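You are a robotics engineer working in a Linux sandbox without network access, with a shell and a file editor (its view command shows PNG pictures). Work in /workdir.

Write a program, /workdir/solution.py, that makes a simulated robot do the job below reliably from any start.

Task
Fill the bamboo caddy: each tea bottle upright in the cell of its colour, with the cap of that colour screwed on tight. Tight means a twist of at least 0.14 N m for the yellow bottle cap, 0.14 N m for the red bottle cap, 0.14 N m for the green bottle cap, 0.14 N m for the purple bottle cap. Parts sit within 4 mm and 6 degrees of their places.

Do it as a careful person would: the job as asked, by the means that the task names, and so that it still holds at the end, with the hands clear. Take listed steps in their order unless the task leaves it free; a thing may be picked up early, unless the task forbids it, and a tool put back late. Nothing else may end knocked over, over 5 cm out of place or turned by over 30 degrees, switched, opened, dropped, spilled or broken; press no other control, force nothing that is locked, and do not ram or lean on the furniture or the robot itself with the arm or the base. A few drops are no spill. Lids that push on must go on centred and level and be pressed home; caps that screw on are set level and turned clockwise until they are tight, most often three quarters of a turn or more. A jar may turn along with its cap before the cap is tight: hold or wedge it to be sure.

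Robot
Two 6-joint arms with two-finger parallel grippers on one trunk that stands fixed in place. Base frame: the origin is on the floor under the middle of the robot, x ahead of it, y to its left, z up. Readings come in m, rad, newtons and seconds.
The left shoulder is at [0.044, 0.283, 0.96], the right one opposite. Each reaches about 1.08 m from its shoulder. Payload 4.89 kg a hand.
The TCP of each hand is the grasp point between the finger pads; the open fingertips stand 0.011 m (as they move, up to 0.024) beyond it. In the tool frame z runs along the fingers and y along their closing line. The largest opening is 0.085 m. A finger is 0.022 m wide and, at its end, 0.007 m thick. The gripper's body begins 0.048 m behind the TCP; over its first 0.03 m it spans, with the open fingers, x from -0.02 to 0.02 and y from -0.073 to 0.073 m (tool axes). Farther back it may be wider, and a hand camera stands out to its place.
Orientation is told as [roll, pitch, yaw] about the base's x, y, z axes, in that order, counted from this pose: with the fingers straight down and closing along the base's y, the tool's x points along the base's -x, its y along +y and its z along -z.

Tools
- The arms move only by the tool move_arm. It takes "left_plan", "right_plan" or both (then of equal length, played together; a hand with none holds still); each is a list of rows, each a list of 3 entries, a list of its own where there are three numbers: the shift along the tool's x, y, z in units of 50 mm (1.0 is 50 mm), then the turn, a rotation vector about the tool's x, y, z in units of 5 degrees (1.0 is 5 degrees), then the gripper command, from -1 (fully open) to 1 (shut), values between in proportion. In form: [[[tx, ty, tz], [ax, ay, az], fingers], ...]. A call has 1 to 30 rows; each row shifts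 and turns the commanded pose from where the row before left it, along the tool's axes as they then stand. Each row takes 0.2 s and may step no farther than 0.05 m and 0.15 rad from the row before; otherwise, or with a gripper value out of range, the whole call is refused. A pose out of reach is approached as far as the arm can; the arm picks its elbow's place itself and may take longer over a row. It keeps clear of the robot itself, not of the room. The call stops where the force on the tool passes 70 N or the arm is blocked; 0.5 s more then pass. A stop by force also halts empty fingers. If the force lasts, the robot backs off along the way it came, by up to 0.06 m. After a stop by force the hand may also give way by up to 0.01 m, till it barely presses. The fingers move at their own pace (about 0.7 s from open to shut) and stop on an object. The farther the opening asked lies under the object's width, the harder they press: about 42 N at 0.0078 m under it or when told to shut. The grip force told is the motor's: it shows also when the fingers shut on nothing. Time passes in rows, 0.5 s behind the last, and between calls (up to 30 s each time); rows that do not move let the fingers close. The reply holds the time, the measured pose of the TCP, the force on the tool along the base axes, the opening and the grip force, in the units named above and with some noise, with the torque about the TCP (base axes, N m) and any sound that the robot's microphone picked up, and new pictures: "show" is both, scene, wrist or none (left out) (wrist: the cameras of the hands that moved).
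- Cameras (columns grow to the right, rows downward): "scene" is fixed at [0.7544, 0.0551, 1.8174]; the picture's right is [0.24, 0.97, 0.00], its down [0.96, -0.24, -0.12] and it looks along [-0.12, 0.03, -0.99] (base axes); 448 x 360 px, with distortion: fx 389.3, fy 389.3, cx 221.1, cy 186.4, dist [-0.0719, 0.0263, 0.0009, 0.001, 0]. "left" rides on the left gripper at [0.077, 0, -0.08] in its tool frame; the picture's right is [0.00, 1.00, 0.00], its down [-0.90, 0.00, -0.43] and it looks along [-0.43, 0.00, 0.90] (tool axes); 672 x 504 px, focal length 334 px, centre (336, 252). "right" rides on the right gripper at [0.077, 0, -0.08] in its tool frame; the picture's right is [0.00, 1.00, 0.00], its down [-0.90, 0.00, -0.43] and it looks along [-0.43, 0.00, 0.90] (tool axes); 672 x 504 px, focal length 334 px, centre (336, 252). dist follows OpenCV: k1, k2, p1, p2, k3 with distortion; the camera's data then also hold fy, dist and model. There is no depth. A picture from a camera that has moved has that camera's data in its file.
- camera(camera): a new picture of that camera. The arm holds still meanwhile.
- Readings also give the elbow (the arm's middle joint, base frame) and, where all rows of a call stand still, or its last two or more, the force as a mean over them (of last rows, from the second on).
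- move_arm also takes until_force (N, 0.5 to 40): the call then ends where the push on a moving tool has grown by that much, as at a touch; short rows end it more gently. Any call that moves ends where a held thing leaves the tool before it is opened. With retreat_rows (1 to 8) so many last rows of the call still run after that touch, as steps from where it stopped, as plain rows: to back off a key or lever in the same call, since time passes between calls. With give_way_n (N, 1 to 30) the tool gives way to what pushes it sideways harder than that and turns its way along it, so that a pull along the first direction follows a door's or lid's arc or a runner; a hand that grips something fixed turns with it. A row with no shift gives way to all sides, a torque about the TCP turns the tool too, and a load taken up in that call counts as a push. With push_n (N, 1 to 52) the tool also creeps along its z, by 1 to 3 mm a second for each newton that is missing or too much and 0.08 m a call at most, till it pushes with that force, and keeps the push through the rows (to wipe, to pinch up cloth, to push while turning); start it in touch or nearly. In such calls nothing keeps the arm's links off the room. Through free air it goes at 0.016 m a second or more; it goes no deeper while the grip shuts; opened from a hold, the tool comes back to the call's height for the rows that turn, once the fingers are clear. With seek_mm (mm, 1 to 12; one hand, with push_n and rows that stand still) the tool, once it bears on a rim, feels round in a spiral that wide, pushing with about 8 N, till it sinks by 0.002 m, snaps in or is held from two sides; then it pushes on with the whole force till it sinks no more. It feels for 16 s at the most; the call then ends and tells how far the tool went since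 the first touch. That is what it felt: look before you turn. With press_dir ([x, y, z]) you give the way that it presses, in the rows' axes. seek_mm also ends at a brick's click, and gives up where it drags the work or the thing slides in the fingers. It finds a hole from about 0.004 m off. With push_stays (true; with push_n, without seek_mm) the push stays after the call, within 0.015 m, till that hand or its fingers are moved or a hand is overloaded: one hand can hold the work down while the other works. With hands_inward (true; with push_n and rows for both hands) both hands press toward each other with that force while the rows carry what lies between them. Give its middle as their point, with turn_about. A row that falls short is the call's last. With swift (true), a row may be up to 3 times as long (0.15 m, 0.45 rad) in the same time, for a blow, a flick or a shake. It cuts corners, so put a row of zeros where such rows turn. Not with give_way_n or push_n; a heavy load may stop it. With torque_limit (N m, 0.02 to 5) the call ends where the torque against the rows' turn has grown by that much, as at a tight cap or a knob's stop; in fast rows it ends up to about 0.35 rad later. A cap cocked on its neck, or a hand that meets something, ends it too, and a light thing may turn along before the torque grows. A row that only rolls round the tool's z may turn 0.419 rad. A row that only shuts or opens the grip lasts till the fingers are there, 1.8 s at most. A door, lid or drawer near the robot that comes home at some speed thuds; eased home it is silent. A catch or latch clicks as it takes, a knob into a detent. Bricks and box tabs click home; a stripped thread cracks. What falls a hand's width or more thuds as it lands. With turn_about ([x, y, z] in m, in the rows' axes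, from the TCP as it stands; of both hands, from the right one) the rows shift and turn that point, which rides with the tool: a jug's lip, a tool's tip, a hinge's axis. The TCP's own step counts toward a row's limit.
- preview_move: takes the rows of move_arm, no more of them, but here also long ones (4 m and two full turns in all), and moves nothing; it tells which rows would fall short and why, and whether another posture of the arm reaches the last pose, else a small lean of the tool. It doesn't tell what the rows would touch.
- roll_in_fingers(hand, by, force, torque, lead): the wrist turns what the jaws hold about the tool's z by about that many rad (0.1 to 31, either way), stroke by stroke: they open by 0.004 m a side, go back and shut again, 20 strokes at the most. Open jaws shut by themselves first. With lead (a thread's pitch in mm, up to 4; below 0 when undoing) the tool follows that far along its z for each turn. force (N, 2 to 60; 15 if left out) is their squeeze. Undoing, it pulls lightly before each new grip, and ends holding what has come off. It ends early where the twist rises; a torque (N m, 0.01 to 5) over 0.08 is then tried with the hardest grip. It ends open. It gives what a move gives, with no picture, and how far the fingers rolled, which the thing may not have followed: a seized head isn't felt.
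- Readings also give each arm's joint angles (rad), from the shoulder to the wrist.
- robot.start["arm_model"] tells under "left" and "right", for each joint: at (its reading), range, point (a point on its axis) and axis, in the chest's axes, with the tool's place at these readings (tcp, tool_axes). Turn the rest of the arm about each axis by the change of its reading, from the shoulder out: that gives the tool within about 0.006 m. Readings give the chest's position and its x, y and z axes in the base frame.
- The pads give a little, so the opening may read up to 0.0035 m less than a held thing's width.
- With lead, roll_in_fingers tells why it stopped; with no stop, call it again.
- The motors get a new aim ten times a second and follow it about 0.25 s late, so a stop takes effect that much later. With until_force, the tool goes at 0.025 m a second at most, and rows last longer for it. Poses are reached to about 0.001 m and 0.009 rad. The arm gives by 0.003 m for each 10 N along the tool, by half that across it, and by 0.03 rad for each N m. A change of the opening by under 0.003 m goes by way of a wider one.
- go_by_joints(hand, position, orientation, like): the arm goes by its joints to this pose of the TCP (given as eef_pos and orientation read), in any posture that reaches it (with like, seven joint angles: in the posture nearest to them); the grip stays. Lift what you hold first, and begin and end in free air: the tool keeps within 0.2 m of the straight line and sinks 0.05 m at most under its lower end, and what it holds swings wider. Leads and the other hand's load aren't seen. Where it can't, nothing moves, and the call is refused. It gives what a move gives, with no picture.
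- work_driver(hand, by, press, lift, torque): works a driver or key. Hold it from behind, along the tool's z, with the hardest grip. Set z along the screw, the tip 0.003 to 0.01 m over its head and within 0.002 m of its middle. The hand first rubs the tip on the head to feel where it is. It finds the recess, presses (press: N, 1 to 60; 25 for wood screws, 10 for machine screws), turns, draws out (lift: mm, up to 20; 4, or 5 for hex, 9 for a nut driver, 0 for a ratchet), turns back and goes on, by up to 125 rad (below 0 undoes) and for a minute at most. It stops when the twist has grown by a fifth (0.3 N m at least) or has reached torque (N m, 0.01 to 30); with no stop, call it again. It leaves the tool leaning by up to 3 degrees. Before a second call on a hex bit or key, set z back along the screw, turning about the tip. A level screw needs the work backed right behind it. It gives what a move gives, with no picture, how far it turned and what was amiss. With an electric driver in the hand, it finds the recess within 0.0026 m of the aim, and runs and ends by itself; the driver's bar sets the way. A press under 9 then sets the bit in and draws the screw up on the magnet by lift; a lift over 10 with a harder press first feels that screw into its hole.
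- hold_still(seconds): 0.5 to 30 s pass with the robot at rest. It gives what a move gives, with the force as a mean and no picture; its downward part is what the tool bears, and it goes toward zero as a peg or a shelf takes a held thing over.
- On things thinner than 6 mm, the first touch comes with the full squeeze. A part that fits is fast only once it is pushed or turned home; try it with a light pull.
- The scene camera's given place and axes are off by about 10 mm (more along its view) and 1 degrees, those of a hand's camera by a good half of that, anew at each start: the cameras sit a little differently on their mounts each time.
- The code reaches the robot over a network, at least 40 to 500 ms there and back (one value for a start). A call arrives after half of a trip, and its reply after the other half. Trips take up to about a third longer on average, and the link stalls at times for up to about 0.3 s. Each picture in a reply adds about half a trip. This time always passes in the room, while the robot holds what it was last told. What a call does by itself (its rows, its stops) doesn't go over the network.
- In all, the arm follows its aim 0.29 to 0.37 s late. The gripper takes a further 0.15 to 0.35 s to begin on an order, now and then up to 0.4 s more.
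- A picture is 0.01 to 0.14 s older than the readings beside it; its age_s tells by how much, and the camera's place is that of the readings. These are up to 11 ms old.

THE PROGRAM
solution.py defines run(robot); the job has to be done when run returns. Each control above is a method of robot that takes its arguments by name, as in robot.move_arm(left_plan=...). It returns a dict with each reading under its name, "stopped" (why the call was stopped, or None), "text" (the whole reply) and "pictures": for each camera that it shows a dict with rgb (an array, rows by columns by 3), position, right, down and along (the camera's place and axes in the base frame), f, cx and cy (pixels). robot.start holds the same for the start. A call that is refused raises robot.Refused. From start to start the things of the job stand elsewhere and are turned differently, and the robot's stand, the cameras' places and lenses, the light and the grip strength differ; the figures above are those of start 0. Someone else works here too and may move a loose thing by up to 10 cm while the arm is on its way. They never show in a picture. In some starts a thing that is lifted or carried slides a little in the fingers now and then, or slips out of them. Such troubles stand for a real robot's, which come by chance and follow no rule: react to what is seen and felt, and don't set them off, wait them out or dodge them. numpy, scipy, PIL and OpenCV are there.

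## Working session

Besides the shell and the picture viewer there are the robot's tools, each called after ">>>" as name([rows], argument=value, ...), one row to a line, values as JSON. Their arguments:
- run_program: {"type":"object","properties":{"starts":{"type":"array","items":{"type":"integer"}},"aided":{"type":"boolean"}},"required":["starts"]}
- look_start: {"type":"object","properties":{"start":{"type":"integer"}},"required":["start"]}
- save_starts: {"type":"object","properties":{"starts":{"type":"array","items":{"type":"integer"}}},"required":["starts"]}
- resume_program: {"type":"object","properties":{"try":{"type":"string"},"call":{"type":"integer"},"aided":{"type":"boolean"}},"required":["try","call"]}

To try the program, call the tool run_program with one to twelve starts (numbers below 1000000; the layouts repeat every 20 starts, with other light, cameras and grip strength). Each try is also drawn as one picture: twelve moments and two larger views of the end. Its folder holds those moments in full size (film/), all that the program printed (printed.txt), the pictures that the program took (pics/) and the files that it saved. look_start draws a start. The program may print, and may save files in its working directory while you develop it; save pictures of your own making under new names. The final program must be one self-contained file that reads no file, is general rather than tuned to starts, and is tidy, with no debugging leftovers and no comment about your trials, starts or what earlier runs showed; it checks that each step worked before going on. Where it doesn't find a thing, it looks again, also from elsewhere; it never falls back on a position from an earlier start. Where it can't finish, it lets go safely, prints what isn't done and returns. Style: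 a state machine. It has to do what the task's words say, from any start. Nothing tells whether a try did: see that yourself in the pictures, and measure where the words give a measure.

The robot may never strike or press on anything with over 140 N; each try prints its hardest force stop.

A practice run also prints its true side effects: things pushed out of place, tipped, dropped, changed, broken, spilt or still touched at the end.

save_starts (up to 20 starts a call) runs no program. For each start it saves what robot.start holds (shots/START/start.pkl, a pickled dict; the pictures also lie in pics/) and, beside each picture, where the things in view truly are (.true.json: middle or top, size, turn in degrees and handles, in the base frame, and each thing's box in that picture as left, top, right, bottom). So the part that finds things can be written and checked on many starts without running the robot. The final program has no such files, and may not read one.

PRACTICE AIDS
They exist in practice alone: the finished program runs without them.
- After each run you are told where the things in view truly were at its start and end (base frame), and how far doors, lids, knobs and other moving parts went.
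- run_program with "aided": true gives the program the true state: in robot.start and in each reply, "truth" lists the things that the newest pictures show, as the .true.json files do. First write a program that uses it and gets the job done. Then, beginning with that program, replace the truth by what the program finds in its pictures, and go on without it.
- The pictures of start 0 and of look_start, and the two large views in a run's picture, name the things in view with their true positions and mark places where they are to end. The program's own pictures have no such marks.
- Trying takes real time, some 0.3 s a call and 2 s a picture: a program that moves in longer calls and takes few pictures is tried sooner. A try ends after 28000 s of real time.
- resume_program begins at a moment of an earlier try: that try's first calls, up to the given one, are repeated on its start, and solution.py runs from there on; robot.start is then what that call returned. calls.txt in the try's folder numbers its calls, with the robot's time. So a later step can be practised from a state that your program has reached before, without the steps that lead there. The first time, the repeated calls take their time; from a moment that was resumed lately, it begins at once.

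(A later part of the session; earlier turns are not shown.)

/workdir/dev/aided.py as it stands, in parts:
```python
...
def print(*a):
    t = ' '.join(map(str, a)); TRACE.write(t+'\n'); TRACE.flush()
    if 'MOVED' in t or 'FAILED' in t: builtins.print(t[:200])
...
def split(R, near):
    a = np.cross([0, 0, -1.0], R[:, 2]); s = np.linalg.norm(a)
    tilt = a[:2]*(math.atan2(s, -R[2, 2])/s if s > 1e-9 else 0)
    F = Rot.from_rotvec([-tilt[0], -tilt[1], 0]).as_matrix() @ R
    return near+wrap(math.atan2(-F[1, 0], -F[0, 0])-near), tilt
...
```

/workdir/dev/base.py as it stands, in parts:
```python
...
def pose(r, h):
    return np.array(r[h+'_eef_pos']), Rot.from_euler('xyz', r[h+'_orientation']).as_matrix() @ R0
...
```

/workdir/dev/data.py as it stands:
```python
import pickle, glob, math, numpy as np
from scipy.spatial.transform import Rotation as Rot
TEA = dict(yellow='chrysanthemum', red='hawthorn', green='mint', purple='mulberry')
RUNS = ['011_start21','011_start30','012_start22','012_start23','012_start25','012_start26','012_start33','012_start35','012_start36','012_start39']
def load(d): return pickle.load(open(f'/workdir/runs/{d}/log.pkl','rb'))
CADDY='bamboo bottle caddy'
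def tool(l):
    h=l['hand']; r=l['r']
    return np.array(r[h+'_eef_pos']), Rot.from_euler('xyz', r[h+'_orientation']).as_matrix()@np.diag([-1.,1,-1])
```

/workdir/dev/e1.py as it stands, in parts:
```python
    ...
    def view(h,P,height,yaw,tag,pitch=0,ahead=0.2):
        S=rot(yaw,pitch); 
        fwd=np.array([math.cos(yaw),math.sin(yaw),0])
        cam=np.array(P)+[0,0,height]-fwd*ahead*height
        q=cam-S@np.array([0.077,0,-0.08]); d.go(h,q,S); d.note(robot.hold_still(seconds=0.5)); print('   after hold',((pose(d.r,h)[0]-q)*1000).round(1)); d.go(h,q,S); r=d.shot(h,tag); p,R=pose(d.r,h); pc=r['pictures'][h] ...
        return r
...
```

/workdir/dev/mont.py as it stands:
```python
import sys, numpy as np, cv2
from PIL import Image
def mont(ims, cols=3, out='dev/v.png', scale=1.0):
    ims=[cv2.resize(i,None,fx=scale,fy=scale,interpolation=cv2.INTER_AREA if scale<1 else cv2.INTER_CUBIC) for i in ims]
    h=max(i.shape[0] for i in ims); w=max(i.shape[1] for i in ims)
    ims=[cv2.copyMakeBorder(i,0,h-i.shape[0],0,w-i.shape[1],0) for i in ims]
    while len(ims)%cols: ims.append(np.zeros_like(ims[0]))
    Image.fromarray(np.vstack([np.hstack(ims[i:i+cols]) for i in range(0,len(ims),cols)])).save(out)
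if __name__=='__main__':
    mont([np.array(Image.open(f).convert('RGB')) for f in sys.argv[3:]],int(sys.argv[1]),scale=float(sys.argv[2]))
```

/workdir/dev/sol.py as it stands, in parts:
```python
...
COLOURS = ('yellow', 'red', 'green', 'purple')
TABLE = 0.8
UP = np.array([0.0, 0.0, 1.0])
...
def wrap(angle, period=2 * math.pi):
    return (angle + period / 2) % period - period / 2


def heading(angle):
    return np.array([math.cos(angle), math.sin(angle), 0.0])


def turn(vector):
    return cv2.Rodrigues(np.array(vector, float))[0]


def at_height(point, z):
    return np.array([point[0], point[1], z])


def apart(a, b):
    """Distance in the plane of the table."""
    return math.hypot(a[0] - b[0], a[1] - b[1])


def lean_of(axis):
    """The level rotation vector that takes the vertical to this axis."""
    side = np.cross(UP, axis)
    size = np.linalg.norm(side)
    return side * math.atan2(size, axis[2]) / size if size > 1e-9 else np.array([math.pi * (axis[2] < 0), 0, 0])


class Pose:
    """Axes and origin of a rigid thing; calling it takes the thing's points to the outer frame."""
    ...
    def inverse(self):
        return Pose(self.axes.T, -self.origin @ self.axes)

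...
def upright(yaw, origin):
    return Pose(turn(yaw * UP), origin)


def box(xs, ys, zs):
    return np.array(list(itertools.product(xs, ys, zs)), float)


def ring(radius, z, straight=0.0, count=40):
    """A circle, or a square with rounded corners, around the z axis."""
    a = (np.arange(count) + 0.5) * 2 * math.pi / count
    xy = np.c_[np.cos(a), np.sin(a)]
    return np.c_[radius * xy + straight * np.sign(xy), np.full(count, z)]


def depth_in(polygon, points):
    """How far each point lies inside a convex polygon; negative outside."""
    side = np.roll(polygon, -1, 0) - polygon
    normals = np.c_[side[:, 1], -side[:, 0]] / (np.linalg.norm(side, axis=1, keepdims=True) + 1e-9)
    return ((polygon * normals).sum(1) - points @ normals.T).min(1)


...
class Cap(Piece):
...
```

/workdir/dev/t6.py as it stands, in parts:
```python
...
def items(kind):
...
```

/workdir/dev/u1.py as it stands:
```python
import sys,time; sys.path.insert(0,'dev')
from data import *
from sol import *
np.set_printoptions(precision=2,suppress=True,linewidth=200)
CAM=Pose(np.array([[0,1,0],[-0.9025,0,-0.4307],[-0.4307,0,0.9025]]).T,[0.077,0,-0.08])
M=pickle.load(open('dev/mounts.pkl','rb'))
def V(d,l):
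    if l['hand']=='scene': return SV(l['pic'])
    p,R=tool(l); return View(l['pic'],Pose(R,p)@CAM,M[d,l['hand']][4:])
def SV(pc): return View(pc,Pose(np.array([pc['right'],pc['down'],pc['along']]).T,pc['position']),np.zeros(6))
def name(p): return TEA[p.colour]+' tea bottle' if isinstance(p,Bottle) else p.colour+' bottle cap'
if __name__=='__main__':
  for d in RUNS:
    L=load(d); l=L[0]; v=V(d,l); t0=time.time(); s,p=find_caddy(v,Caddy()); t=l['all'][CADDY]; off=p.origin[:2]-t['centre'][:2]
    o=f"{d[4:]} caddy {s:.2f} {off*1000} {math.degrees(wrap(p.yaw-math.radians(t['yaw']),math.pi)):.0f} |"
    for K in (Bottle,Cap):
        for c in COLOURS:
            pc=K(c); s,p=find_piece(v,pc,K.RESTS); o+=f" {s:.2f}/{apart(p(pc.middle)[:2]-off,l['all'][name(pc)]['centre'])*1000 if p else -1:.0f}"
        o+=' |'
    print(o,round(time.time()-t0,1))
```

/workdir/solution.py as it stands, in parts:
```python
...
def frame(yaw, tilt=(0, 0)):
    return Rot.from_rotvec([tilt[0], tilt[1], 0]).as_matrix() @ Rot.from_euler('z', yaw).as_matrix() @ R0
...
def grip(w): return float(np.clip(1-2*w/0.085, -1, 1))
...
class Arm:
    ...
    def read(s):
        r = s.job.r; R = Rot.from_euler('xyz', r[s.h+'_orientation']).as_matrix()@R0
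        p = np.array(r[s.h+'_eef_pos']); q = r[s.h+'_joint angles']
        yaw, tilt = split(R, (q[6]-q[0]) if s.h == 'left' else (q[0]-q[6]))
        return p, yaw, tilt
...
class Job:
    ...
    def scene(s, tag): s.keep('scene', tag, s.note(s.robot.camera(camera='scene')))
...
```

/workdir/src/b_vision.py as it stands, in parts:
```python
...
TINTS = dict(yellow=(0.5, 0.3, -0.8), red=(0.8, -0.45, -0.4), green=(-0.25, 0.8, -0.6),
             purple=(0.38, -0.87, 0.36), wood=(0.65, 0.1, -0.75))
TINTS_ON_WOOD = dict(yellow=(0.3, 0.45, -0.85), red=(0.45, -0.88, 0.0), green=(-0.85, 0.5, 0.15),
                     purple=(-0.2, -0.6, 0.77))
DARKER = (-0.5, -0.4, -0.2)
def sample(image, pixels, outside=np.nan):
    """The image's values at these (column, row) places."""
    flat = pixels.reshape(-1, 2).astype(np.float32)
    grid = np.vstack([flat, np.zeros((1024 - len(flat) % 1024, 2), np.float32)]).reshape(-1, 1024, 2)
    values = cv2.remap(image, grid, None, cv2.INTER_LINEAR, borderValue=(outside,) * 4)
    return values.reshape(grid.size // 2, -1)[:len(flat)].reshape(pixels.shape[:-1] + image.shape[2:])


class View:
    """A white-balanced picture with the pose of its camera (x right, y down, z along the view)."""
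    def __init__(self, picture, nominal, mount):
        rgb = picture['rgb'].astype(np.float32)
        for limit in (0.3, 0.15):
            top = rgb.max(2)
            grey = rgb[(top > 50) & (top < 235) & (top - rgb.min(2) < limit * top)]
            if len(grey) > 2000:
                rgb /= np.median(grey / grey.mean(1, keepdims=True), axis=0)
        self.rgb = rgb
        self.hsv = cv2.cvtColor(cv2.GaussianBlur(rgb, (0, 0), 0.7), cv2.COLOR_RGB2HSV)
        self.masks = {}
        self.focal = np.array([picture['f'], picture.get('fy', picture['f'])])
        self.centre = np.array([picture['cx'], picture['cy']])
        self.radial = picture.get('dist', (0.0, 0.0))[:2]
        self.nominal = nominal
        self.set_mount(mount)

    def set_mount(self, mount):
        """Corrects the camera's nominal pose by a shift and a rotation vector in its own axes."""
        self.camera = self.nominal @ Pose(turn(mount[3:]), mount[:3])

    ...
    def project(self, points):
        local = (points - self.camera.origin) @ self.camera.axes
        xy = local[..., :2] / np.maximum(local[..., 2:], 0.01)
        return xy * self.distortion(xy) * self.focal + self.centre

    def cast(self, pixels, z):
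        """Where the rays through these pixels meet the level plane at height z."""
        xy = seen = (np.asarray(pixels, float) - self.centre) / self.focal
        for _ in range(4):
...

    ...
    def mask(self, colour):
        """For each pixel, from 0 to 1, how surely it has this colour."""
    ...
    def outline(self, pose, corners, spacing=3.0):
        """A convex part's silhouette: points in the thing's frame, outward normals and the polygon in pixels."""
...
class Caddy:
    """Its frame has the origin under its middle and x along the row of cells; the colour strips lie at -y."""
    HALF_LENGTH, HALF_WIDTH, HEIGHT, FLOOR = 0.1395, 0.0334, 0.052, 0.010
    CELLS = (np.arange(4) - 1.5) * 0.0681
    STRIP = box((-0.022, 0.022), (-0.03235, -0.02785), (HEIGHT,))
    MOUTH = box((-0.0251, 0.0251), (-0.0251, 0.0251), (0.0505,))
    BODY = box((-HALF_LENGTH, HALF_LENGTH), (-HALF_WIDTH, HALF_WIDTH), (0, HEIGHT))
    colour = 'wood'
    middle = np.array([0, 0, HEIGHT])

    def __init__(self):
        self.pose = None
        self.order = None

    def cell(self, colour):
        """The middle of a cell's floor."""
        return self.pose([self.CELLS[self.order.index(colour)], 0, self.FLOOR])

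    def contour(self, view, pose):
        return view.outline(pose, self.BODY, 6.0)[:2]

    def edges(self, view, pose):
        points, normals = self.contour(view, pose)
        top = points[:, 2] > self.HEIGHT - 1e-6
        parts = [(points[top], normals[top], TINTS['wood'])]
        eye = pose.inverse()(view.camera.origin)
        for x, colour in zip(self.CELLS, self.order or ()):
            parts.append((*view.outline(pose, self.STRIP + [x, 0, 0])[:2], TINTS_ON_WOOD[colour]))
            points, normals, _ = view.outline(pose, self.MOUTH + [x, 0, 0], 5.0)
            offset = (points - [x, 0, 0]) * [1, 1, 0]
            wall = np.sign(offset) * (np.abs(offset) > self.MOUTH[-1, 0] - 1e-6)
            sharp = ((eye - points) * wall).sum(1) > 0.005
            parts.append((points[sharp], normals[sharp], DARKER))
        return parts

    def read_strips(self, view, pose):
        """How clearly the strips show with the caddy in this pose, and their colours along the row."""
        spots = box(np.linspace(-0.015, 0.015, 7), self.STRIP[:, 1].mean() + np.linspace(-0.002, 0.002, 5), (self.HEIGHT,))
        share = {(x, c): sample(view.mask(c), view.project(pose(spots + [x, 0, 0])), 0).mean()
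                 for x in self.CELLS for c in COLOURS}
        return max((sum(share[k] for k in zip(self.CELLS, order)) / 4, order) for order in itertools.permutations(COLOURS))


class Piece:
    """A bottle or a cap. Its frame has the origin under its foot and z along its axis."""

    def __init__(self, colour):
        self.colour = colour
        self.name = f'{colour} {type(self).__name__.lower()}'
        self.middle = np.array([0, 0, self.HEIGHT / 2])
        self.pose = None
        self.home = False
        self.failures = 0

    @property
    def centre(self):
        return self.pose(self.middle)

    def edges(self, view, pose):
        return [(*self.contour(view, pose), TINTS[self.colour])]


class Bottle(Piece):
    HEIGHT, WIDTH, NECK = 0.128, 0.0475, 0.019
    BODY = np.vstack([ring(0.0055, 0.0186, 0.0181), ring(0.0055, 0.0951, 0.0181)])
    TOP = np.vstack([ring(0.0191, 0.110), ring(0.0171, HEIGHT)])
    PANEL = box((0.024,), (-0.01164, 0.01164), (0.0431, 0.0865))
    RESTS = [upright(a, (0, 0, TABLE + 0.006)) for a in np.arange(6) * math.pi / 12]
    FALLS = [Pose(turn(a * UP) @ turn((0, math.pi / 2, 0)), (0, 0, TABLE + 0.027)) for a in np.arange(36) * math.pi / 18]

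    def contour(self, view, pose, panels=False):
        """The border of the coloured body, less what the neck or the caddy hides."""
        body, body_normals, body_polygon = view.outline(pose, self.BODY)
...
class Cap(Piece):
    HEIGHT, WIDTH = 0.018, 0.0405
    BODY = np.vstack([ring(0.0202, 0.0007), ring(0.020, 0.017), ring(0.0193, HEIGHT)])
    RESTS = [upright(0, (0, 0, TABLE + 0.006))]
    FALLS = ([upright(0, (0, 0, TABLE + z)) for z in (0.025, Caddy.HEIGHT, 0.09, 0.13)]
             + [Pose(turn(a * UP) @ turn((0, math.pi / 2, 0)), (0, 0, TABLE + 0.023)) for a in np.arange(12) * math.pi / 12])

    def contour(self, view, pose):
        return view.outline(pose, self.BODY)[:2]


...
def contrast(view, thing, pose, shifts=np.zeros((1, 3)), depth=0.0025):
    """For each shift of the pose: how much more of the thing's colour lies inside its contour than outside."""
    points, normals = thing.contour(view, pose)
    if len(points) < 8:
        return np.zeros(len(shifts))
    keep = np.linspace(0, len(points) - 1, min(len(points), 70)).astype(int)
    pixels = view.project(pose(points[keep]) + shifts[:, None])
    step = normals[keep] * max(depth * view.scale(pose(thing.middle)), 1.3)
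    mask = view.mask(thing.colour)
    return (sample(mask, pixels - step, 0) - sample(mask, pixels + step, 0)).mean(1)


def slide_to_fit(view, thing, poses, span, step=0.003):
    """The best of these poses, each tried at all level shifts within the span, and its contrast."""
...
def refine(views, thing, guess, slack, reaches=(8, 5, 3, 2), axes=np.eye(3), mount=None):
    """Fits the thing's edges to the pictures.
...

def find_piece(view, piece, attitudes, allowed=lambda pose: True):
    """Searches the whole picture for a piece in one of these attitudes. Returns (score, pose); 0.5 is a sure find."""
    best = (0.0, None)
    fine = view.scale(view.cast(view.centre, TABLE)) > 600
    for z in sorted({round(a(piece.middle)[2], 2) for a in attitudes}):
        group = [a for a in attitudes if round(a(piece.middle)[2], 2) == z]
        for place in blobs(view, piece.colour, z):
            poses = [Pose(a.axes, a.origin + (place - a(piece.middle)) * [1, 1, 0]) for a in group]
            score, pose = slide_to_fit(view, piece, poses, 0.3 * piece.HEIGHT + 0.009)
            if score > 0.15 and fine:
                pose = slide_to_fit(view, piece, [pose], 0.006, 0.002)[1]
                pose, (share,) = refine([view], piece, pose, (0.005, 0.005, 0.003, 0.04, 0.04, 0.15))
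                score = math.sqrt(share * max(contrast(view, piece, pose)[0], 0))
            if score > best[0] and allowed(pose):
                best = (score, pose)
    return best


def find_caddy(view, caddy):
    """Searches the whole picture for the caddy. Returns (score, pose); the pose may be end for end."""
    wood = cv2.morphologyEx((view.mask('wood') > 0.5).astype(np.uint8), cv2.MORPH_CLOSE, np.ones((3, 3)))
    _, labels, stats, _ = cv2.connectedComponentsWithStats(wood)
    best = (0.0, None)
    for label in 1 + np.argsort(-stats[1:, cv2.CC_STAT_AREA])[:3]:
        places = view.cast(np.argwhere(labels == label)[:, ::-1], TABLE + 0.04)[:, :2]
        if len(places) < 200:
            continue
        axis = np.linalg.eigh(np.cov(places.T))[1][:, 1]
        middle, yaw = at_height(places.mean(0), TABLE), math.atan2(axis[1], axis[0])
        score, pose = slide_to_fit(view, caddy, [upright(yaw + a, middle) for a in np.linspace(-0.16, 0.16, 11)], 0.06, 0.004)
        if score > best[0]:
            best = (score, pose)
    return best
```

```bash
cd /workdir && cat > dev/u4.py <<'EOF'
from u1 import *
import collections
rng=np.random.default_rng(0)
INV={v+' tea bottle':k for k,v in TEA.items()}
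out=collections.defaultdict(list)
for d in RUNS:
    L=load(d)
    for i,l in enumerate(L):
        if l['hand']=='scene' or not l['held']: continue
        n=l['held']; pc=Bottle(INV[n]) if n in INV else Cap(n.split()[0]); t=l['all'][n]; T=np.array(t['centre']); p,R=tool(l); tag=l['tag']
        if tag in ('lifted','carry','overcell','neck','overneck','relay'):
            if l['r'][l['hand']+'_width']<0.03: continue
            v=V(d,l); g=Pose(R@np.diag([-1.,1,-1]),T+R@(rng.normal(size=3)*[0.002,0.0005,0.002])-pc.middle)
            q,(s,)=refine([v],pc,g,(0.004,0.0015,0.004,0.06,0.15,0.05),(20,12,6,3,2),R)
            e=R.T@(q(pc.middle)-T)*1000; out[type(pc).__name__,tag].append(np.r_[s,e,math.degrees(q.tilt)-t['tilt']])
            if t['tilt']>2 and tag in('lifted','overneck') or abs(e).max()>2.2: print(d,i,n[:6],tag,t['tilt'],np.degrees(R.T@lean_of(q.axes[:,2])),e,round(s,2))
        if tag in ('seated','neck','capped'):
            b=Bottle(pc.colour); b.home=True; t=l['all'][name(b)]; T=np.array(t['centre']); v=V(d,l)
            g=upright(math.radians(t['yaw']),T-b.middle+rng.normal(size=3)*[0.001,0.001,0])
            q,(s,)=refine([v],b,g,(0.002,0.002,0.0005,0.005,0.005,0.03))
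            e=R.T@(q(b.middle)-T)*1000; out['home',tag].append(np.r_[s,e,contrast(v,b,q)])
        if tag=='capped':
            t=l['all'][n]; T=np.array(t['centre']); g=upright(0,T-pc.middle+rng.normal(size=3)*[0.001,0.001,0.002])
            q,(s,)=refine([v],pc,g,(0.002,0.002,0.004,0.01,0.01,0.03))
            e=R.T@(q(pc.middle)-T)*1000; out['cap on',tag].append(np.r_[s,e,contrast(v,pc,q)])
for k,a in sorted(out.items()): a=np.array(a); print(k,len(a),'mean',a.mean(0),'sd',a.std(0),'min',a.min(0),'max',a.max(0))
EOF
python dev/u4.py; python - <<'EOF'
import pickle,numpy as np
for s in (0,3,10,15,19):
    S=pickle.load(open(f'/workdir/shots/{s}/start.pkl','rb')); print(S['chest position'],S['arm_model']['left']['joints'][0] if 'joints' in S['arm_model']['left'] else str(S['arm_model']['left'])[:200])
EOF
```

```text
011_start21 19 hawtho overcell 1 [-0.58  4.74 -0.  ] [0.6  0.42 3.93] 0.49
011_start21 25 chrysa overcell 0 [-0.4   3.97  0.01] [1.38 0.52 3.3 ] 0.53
011_start30 33 chrysa lifted 4 [-3.83 -1.23  0.  ] [-0.13 -0.21 -0.11] 0.84
011_start30 39 mulber lifted 5 [-0.53 -4.45 -0.01] [-0.69 -0.11  0.1 ] 0.77
012_start22 13 chrysa overcell 0 [0.47 4.54 0.  ] [ 1.22 -0.01  3.98] 0.52
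012_start22 22 mulber lifted 0 [-0.51  2.75  0.01] [ 0.24 -0.4  -3.67] 0.43
012_start22 36 hawtho overcell 1 [0.67 5.07 0.  ] [0.46 0.65 4.28] 0.54
012_start22 41 yellow lifted 5 [-1.69  3.83  0.01] [ 1.   -0.2  -0.09] 0.89
012_start23 17 mint t lifted 4 [ 2.32  2.68 -0.02] [ 0.55  0.42 -0.29] 0.74
012_start25 11 chrysa lifted 4 [ 3.96 -0.15  0.01] [ 0.09  0.86 -1.11] 0.84
012_start25 41 yellow lifted 4 [-2.61 -1.32  0.  ] [ 0.22 -0.46  0.17] 0.8
012_start25 43 yellow overneck 3 [-2.24 -0.94  0.01] [0.   0.01 0.42] 0.9
012_start26 11 mulber lifted 3 [-1.33  2.91 -0.01] [-0.67 -0.41 -0.51] 0.79
012_start26 47 red bo lifted 5 [ 2.03 -4.53 -0.01] [ 0.07  0.88 -0.4 ] 0.85
012_start33 41 hawtho overcell 0 [ 0.46  4.54 -0.01] [ 1.51 -0.74  3.9 ] 0.52
012_start36 17 mulber lifted 4 [ 0.16 -4.18  0.  ] [ 0.37  0.27 -0.42] 0.75
012_start36 23 mint t lifted 4 [-2.24  2.71  0.  ] [0.92 0.31 0.13] 0.83
012_start36 29 hawtho lifted 5 [ 1.3   4.28 -0.  ] [ 0.33 -0.11 -0.6 ] 0.79
012_start36 31 hawtho overcell 5 [ 1.27  9.72 -0.01] [ 1.04 -0.23  4.11] 0.53
012_start36 53 green  lifted 7 [-1.05 -5.25 -0.  ] [ 0.04  0.17 -0.73] 0.89
012_start36 55 green  overneck 7 [-1.14 -5.14  0.01] [ 0.86  0.21 -1.17] 0.84
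012_start39 17 chrysa lifted 3 [ 1.96  2.51 -0.01] [-0.77  0.19  0.33] 0.8
012_start39 52 red bo lifted 5 [3.04 0.   0.01] [ 0.92 -0.23 -0.06] 0.94
012_start39 63 green  lifted 6 [-0.86 -5.74 -0.03] [ 1.26  0.19 -1.14] 0.86
('Bottle', 'carry') 40 mean [ 0.79  0.14  0.09 -0.28  0.11] sd [0.02 0.49 0.47 0.42 0.32] min [ 0.73 -1.13 -0.8  -1.06 -0.6 ] max [0.82 1.03 1.1  0.66 0.62]
('Bottle', 'lifted') 47 mean [ 0.78  0.02 -0.02 -0.3   0.08] sd [0.06 0.5  0.47 0.66 0.53] min [ 0.43 -1.24 -0.99 -3.67 -0.76] max [0.84 0.93 0.96 0.72 2.8 ]
('Bottle', 'overcell') 40 mean [0.69 0.27 0.02 0.36 0.75] sd [0.09 0.54 0.47 1.53 1.53] min [ 0.49 -1.04 -1.14 -0.77 -0.6 ] max [0.82 1.51 1.02 4.28 4.8 ]
('Bottle', 'relay') 7 mean [ 0.76 -0.04 -0.14  0.34 -0.04] sd [0.03 0.2  0.55 0.36 0.26] min [ 0.7  -0.32 -1.07 -0.26 -0.39] max [0.8  0.23 0.57 0.82 0.39]
('Cap', 'lifted') 51 mean [ 0.87  0.24 -0.12 -0.27  0.4 ] sd [0.05 0.48 0.42 0.39 0.95] min [ 0.7  -0.64 -0.93 -1.14 -1.96] max [0.94 1.26 0.95 0.63 3.04]
('Cap', 'neck') 40 mean [ 0.85  0.16  0.03 -0.21  0.53] sd [0.06 0.61 0.39 0.53 0.77] min [ 0.63 -1.59 -0.75 -1.3  -1.48] max [0.95 1.4  0.97 1.16 2.4 ]
('Cap', 'overneck') 40 mean [ 0.85  0.12 -0.1  -0.29  0.6 ] sd [0.05 0.54 0.34 0.66 0.74] min [ 0.75 -1.36 -0.67 -1.76 -1.74] max [0.97 1.21 0.59 0.78 2.09]
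('Cap', 'relay') 11 mean [ 0.78  0.42 -0.06 -0.24  0.84] sd [0.07 0.28 0.34 0.34 1.3 ] min [ 0.65 -0.27 -0.55 -0.96 -2.03] max [0.9  0.81 0.49 0.42 2.53]
('cap on', 'capped') 40 mean [ 0.73  0.36  0.   -0.85  0.62] sd [0.12 0.4  0.39 0.63 0.05] min [ 0.56 -0.56 -1.3  -2.16  0.56] max [0.97 1.11 0.78 0.92 0.72]
('home', 'capped') 40 mean [ 0.41  0.15 -0.    0.02  0.39] sd [0.08 0.77 0.37 0.03 0.07] min [ 0.24 -2.84 -1.24 -0.07  0.21] max [0.55 1.41 0.56 0.07 0.51]
('home', 'neck') 40 mean [0.77 0.11 0.04 0.   0.79] sd [0.11 0.4  0.35 0.03 0.07] min [ 0.52 -0.83 -0.88 -0.08  0.53] max [0.94 0.96 0.75 0.05 0.87]
('home', 'seated') 40 mean [0.71 0.33 0.02 0.02 0.72] sd [0.1  0.27 0.47 0.03 0.1 ] min [ 0.52 -0.41 -0.97 -0.04  0.56] max [0.93 0.83 1.26 0.1  0.9 ]
[-0.0, 0.0, 0.96] {'at': [0.11798, -0.05236, 0.0, 1.59139, 1.53886, 1.57062, 0.11798], 'range': [[-2.96706, 2.96706], [-1.65806, 1.95477], [0.0, 0.0], [0.03491, 2.86234], [-1.15192, 4.76475], [-2.96706, 2.96706], [-3.0
[0.0002, 0.0, 0.96] {'at': [-0.00332, -0.16808, 0.0, 1.76208, 1.59418, 1.5708, -0.00349], 'range': [[-2.96706, 2.96706], [-1.65806, 1.95477], [0.0, 0.0], [0.03491, 2.86234], [-1.15192, 4.76475], [-2.96706, 2.96706], [-3.
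[-0.0, -0.0001, 0.96] {'at': [0.15307, -0.00803, 0.0, 1.72665, 1.71863, 1.5708, 0.15289], 'range': [[-2.96706, 2.96706], [-1.65806, 1.95477], [0.0, 0.0], [0.03491, 2.86234], [-1.15192, 4.76475], [-2.96706, 2.96706], [-3.05
[0.0, 0.0003, 0.9599] {'at': [0.02705, 0.09547, 0.0, 1.45613, 1.55195, 1.57045, 0.02705], 'range': [[-2.96706, 2.96706], [-1.65806, 1.95477], [0.0, 0.0], [0.03491, 2.86234], [-1.15192, 4.76475], [-2.96706, 2.96706], [-3.05
[-0.0002, -0.0001, 0.9602] {'at': [-0.09058, 0.02967, 0.0, 1.70379, 1.73346, 1.5708, -0.09076], 'range': [[-2.96706, 2.96706], [-1.65806, 1.95477], [0.0, 0.0], [0.03491, 2.86234], [-1.15192, 4.76475], [-2.96706, 2.96706], [-3.0
```

```bash
cd /workdir && cat >> src/b_vision.py <<'EOF'
def bare_table(view, caddy):
    """Places on the table top round the caddy, and how far each lies from any edge or thing in the picture."""
    step = 0.004
    ticks = np.arange(-0.36, 0.361, step)
    places = (box(ticks, ticks, (0,)) + caddy.pose.origin).reshape(len(ticks), len(ticks), 3)
    rgb = cv2.GaussianBlur(sample(view.rgb, view.project(places), 0), (0, 0), 0.8)
    value = rgb.max(2)
    shade = np.log(value + 10)
    steep = np.hypot(cv2.Sobel(shade, cv2.CV_32F, 1, 0), cv2.Sobel(shade, cv2.CV_32F, 0, 1)) / 8
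    plain = (steep < 0.055) & (value - rgb.min(2) < 0.3 * value)
    local = np.abs(caddy.pose.inverse()(places))
    beside = (local[..., 0] < caddy.HALF_LENGTH + 0.04) & (local[..., 1] < caddy.HALF_WIDTH + 0.05)
    plain &= value > 0.65 * np.percentile(value[beside & plain], 20) if (beside & plain).any() else False
    _, labels = cv2.connectedComponents(cv2.erode(plain.astype(np.uint8), np.ones((3, 3))))
    joined = np.isin(labels, labels[beside & (labels > 0)])
    room = (cv2.distanceTransform(np.pad(joined, 1).astype(np.uint8), cv2.DIST_L2, 5)[1:-1, 1:-1] + 1) * step
    return places[::2, ::2].reshape(-1, 3), room[::2, ::2].ravel()


EOF
cat src/a_head.py src/b_vision.py > dev/sol.py; cat > dev/u5.py <<'EOF'
from u1 import *
from mont import *
import json
ims=[]
S=[load(d)[0]['pic'] for d in RUNS]+[pickle.load(open(f'shots/{s}/start.pkl','rb'))['pictures']['scene'] for s in (0,4,7,8,9,10,11,12,13,14,17,18,19,2)]
for pc in S:
    v=SV(pc); c=Caddy(); s,c.pose=find_caddy(v,c); P,room=bare_table(v,c); n=int(round(len(P)**0.5))
    im=sample(v.rgb,v.project(P),0).reshape(n,n,3)*1.2; r=room.reshape(n,n); im[...,1]+=(r>0.004)*25+(r>0.045)*50
    ims.append(im.clip(0,255).astype(np.uint8)[::-1,::-1]); print(round(float(s),2),end=' ')
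mont(ims,6,scale=3)
EOF
python dev/u5.py
```

```text
0.64 0.72 0.66 0.6 0.67 0.51 0.62 0.71 0.73 0.62 0.7 0.66 0.69 0.69 0.68 0.69 0.66 0.67 0.65 0.64 0.69 0.56 0.56 0.63 
```

View /workdir/dev/v.png

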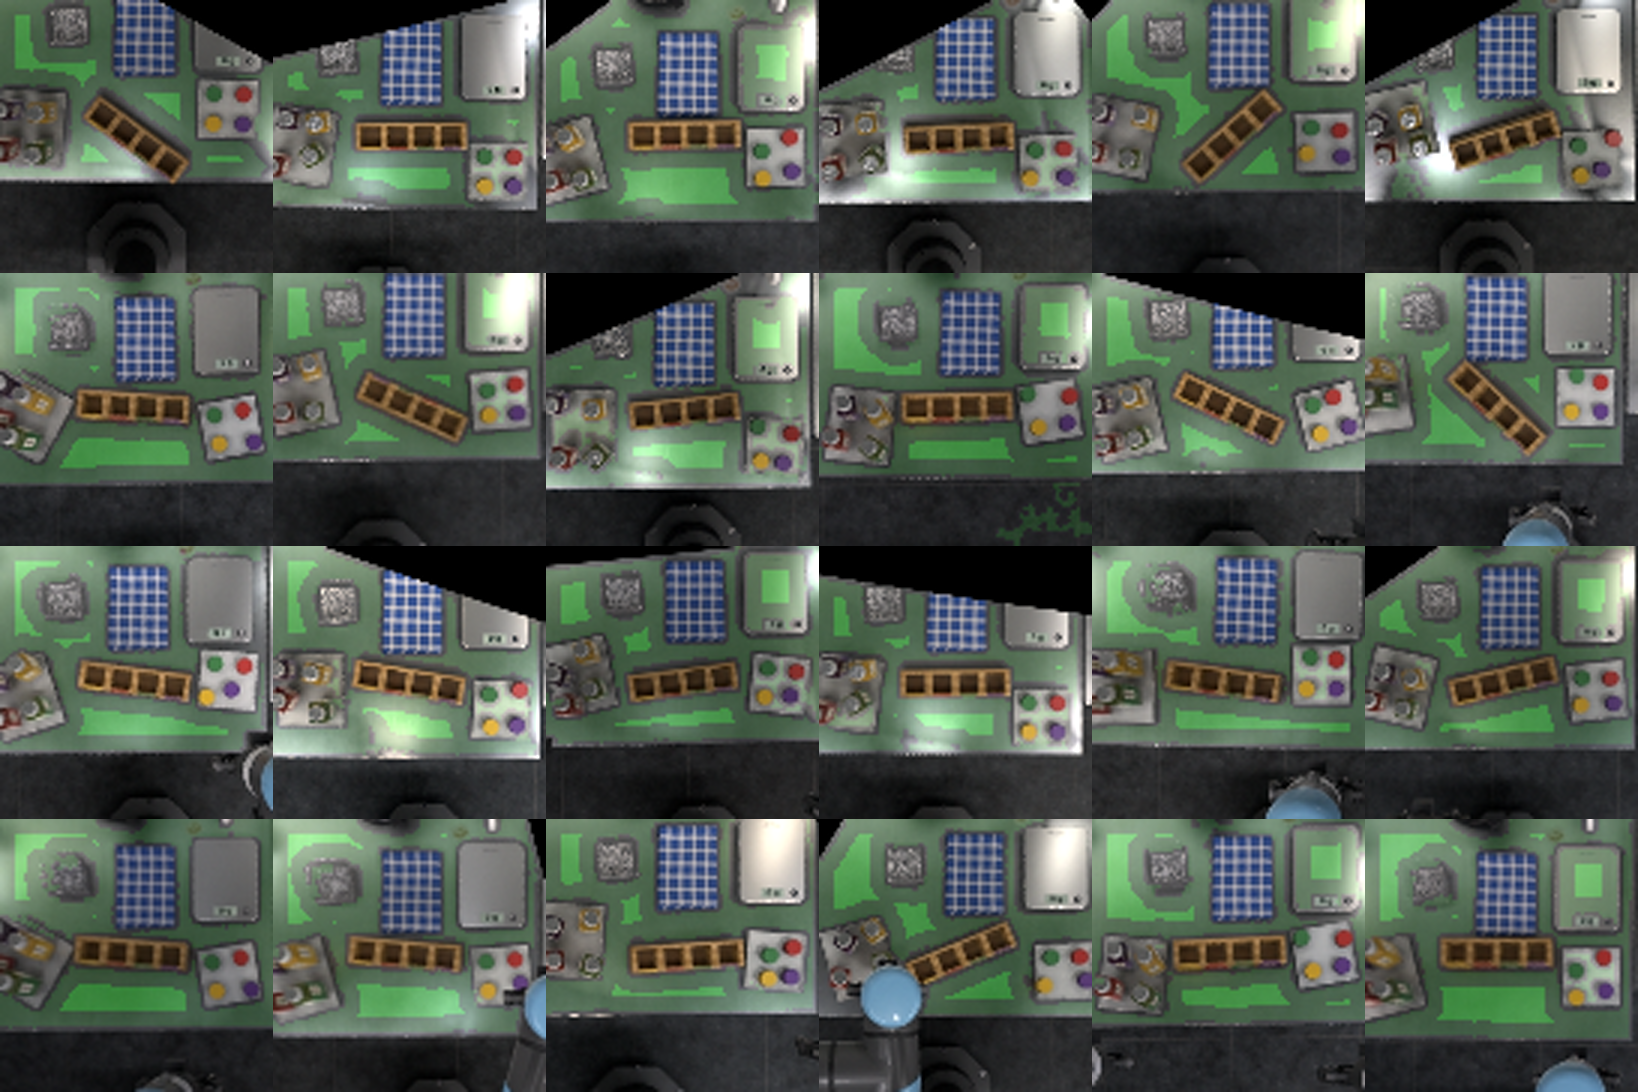

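```bash
cd /workdir && python - <<'EOF'
s=open('src/b_vision.py').read()
s=s.replace("""        self.masks = {}
""","""        self.masks = {}
        self.covered = []
""")
s=s.replace("""        self.pose = None
        self.order = None
""","""        self.pose = None
        self.order = None
        self.filled = set()
""")
s=s.replace("""    BODY = box((-HALF_LENGTH, HALF_LENGTH), (-HALF_WIDTH, HALF_WIDTH), (0, HEIGHT))
    colour = 'wood'
""","""    BODY = box((-HALF_LENGTH, HALF_LENGTH), (-HALF_WIDTH, HALF_WIDTH), (0, HEIGHT))
    CONTENT = box((-0.024, 0.024), (-0.024, 0.024), (HEIGHT, 0.135))
    SOLIDS = [(HALF_LENGTH, HALF_WIDTH, 0.0, 0.0, HEIGHT)]
    colour = 'wood'
""")
old=s[s.index("    def cell(self, colour):"):s.index("    def read_strips")]
new='''    def cell(self, colour):
        """The pose of a bottle that stands in its cell."""
        return self.pose @ upright(0, (self.CELLS[self.order.index(colour)], 0, self.FLOOR))

    def in_sight(self, view, pose, points):
        """Which of its points are hidden neither by the hand nor by the bottles in the cells."""
        covers = view.covered + [view.outline(pose, self.CONTENT + [self.CELLS[self.order.index(c)], 0, 0])[2] for c in self.filled]
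        pixels = view.project(pose(points))
        return np.all([np.ones(len(points), bool)] + [depth_in(cover, pixels) < -1 for cover in covers], axis=0)

    def contour(self, view, pose):
        points, normals, _ = view.outline(pose, self.BODY, 6.0)
        shown = self.in_sight(view, pose, points)
        return points[shown], normals[shown]

    def edges(self, view, pose):
        """The rim's outline, the strips, and the cells' edges that stand out against their dark floors."""
        points, normals = self.contour(view, pose)
        top = points[:, 2] > self.HEIGHT - 1e-6
        parts = [(points[top], normals[top], TINTS['wood'])]
        eye = pose.inverse()(view.camera.origin)
        for x, colour in zip(self.CELLS, self.order or ()):
            points, normals, _ = view.outline(pose, self.STRIP + [x, 0, 0])
            shown = self.in_sight(view, pose, points)
            parts.append((points[shown], normals[shown], TINTS_ON_WOOD[colour]))
            points, normals, _ = view.outline(pose, self.MOUTH + [x, 0, 0], 5.0)
            offset = (points - [x, 0, 0]) * [1, 1, 0]
            wall = np.sign(offset) * (np.abs(offset) > self.MOUTH[-1, 0] - 1e-6)
            shown = self.in_sight(view, pose, points) & (((eye - points) * wall).sum(1) > 0.005)
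            parts.append((points[shown], normals[shown], DARKER))
        return parts

'''
s=s.replace(old,new)
s=s.replace("""    HEIGHT, WIDTH, NECK = 0.128, 0.0475, 0.019
""","""    HEIGHT, WIDTH, SURE = 0.128, 0.048, 0.45
    SOLIDS = [(0.019, 0.019, 0.005, 0.0, 0.101), (0.0, 0.0, 0.0205, 0.1, HEIGHT + 0.003)]
""")
s=s.replace("""    HEIGHT, WIDTH = 0.018, 0.0405
""","""    HEIGHT, WIDTH, SURE = 0.018, 0.0405, 0.65
    SOLIDS = [(0.0, 0.0, 0.0205, 0.0, HEIGHT)]
""")
s=s.replace('''    """A bottle or a cap. Its frame has the origin under its foot and z along its axis."""
''','''    """A bottle or a cap. Its frame has the origin under its foot and z along its axis.

    SOLIDS are rounded prisms (half x, half y, rounding, bottom, top) that enclose it. RESTS are the attitudes
    in which it normally stands, FALLS those it may have after a drop. From a score of SURE on, it is found.
    """
''')
s=s.replace("""def find_piece(view, piece, attitudes, allowed=lambda pose: True):
    \"\"\"Searches the whole picture for a piece in one of these attitudes. Returns (score, pose); 0.5 is a sure find.\"\"\"""","""def fit_piece(view, piece, guess, slack, reaches=(8, 5, 3, 2), axes=np.eye(3)):
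    \"\"\"Measures a piece near a guess. Returns (score, pose); the score weighs both edges and colour.\"\"\"
    pose, (share,) = refine([view], piece, guess, slack, reaches, axes)
    return math.sqrt(share * max(contrast(view, piece, pose)[0], 0)), pose


def find_piece(view, piece, attitudes):
    \"\"\"Searches the whole picture for a piece in one of these attitudes. Returns (score, pose).\"\"\"""")
s=s.replace("""                pose, (share,) = refine([view], piece, pose, (0.005, 0.005, 0.003, 0.04, 0.04, 0.15))
                score = math.sqrt(share * max(contrast(view, piece, pose)[0], 0))
            if score > best[0] and allowed(pose):""","""                score, pose = fit_piece(view, piece, pose, (0.005, 0.005, 0.003, 0.05, 0.05, 0.15))
            if score > best[0]:""")
old=s[s.index("def find_caddy"):s.index("def bare_table")]
new='''def find_caddy(view, caddy):
    """Searches the whole picture for the caddy. Returns (contrast, pose); the pose may be end for end."""
    wood = cv2.morphologyEx((view.mask('wood') > 0.5).astype(np.uint8), cv2.MORPH_CLOSE, np.ones((3, 3)))
    _, labels, stats, _ = cv2.connectedComponentsWithStats(wood)
    guesses = [] if caddy.pose is None else [(caddy.pose.origin, caddy.pose.yaw, 0.5, 0.12)]
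    for label in 1 + np.argsort(-stats[1:, cv2.CC_STAT_AREA])[:3]:
        places = view.cast(np.argwhere(labels == label)[:, ::-1], TABLE + 0.04)[:, :2]
        if len(places) > 200:
            axis = np.linalg.eigh(np.cov(places.T))[1][:, 1]
            guesses.append((at_height(places.mean(0), TABLE), math.atan2(axis[1], axis[0]), 0.16, 0.06))
    best = (0.0, None)
    for middle, yaw, swing, span in guesses:
        poses = [upright(yaw + a, middle) for a in np.arange(-swing, swing + 0.01, 0.032)]
        score, pose = slide_to_fit(view, caddy, poses, span, 0.004)
        if score > best[0]:
            best = (score, pose)
    return best


'''
s=s.replace(old,new)
s=s.replace("""    return (sample(mask, pixels - step, 0) - sample(mask, pixels + step, 0)).mean(1)""","""    return (sample(mask, pixels - step, 0) - sample(mask, pixels + step, 0)).mean(1)""")
open('src/b_vision.py','w').write(s)
EOF
cat > src/c_arm.py <<'EOF'
# ---------------------------------------------------------------------------------------------- the arms

DOWN = np.diag([-1.0, 1.0, -1.0])
CAMERA = Pose([[0, -0.9025, -0.4307], [1, 0, 0], [0, -0.4307, 0.9025]], (0.077, 0, -0.08))
FINGERS_IN_PICTURE = np.array([[-50.0, 300], [720, 300], [720, 560], [-50, 560]])
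WIDEST = 0.085
EASY_STRETCH, FULL_STRETCH = 0.803, 0.813
WRIST_RANGE = 2.8
TRAVEL_HEIGHT = 0.99


class Setback(Exception):
    """A step did not come off."""


def tool_axes(yaw, lean=(0, 0, 0)):
    return turn(lean) @ turn(yaw * UP) @ DOWN


def hand_hull(opening):
    """Points on the outside of the fingers, the gripper's body and its camera, in the tool frame."""
    tip = math.sqrt(0.057 ** 2 - (opening / 2 - 0.005) ** 2) - 0.0322
    sections = ((0, 0.007, 0.011), (0.019, 0.010, 0.011), (0.0375, 0.017, 0.014), (0.045, 0.024, 0.02), (0.054, 0.031, 0.02))
    fingers = [box((-x, 0, x), np.outer((-1, 1), (opening / 2, opening / 2 + y)).ravel(), (tip - back,)) for back, y, x in sections]
    return np.vstack(fingers + [ring(0.04, -0.075, count=12), ring(0.033, -0.06, count=12) + [0.077, 0, 0]])


def clearance(points, things):
    """The least distance from the points to the things."""
    least = 1.0
    for thing in things:
        local = thing.pose.inverse()(points)
        for half_x, half_y, rounding, bottom, top in thing.SOLIDS:
            beyond = np.abs(local[:, :2]) - (half_x, half_y)
            side = np.linalg.norm(np.maximum(beyond, 0), axis=1) + np.minimum(beyond.max(1), 0) - rounding
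            least = min(least, np.max([side, bottom - local[:, 2], local[:, 2] - top], axis=0).min())
    return least


class Arm:
    """One arm with its gripper and camera. It keeps track of the commanded pose as (x, y, z, yaw, lean x, lean y)."""

    def __init__(self, robot, side):
        self.robot, self.side = robot, side
        self.sign = 1 if side == 'left' else -1
        self.base = np.array([0.06, 0.42 * self.sign, 0.96])
        self.parking = np.array([0.45, 0.42 * self.sign, 1.13])
        self.mount = np.zeros(6)
        self.calibrated = False
        self.opening = WIDEST
        self.load = None
        self.grip = None
        self.reply = robot.start
        self.aim = self.measured()

    def reading(self, name):
        return self.reply[f'{self.side}_{name}']

    @property
    def pose(self):
        return Pose(Rotation.from_euler('xyz', self.reading('orientation')).as_matrix() @ DOWN, self.reading('eef_pos'))

    @property
    def axes(self):
        return tool_axes(self.aim[3], (*self.aim[4:], 0))

    @property
    def holds(self):
        return self.reading('width') > 0.015

    @staticmethod
    def angles(axes, near):
        """Yaw, on the branch near the given one, and lean of these tool axes."""
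        flipped = Pose(axes @ DOWN, (0, 0, 0))
        return np.r_[near + wrap(flipped.yaw - near), lean_of(flipped.axes[:, 2])[:2]]

    def measured(self):
        joints = self.reading('joint angles')
        return np.r_[self.pose.origin, self.angles(self.pose.axes, self.sign * (joints[6] - joints[0]))]

    def azimuth(self, position, axes=DOWN):
        """The heading of the arm's plane with the tool there."""
        wrist = position - 0.242 * axes[:, 2] - self.base
        return math.atan2(wrist[1], wrist[0]) + self.sign * math.asin(0.1333 / max(apart(wrist, (0, 0)), 0.14))

    def stretch(self, position, axes=DOWN):
        """The distance that upper arm and forearm have to span with the tool there."""
        azimuth = self.azimuth(position, axes)
        link = np.cross(axes[:, 2], heading(azimuth + math.pi / 2))
        span = position - 0.242 * axes[:, 2] - self.base - 0.0997 * link / np.linalg.norm(link)
        return math.hypot(span @ heading(azimuth), span[2])

    def twist(self, position, axes):
        """How far the wrist is turned from its middle with the tool there."""
        azimuth = self.azimuth(position, axes)
        return abs(self.angles(axes, azimuth)[0] - azimuth)

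    def drawn_in(self, position, axes=DOWN, direction=None):
        """The position, drawn in as far as it takes to be in reach."""
        direction = at_height(self.base - position, 0) if direction is None else direction
        for _ in range(100):
            if self.stretch(position, axes) < EASY_STRETCH + 0.005:
                break
            position = position + 0.003 * direction / np.linalg.norm(direction)
        return position

    def viewpoint(self, target, yaw, distance, lean=np.zeros(3), lowest=TRAVEL_HEIGHT):
        """A tool pose that shows the target above the fingers, leaning outward as far as the reach demands."""
        outward = -heading(self.azimuth(target) + math.pi / 2)
        for extra in np.arange(0, 0.6, 0.03):
            axes = tool_axes(yaw, lean + extra * outward)
            position = target - axes @ CAMERA(distance * np.array([0, -0.26, 0.97]))
            position[2] = max(position[2], lowest)
            if self.stretch(position, axes) < EASY_STRETCH - 0.008:
                break
        return Pose(axes, self.drawn_in(position, axes))

    def row(self, shift=(0, 0, 0), spin=(0, 0, 0)):
        return [[float(s) / 0.05 for s in shift], [math.degrees(a) / 5 for a in spin], 1 - 2 * self.opening / WIDEST]

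    def send(self, rows, show='none', **options):
        """Plays the rows. Returns whether they were stopped; raises a setback if the load is gone."""
        for first in range(0, len(rows), 30):
            shown = show if first + 30 >= len(rows) else 'none'
            self.reply = self.robot.move_arm(**{f'{self.side}_plan': rows[first:first + 30]}, show=shown, **options)
            if self.reply['stopped']:
                break
        if self.load and not self.holds:
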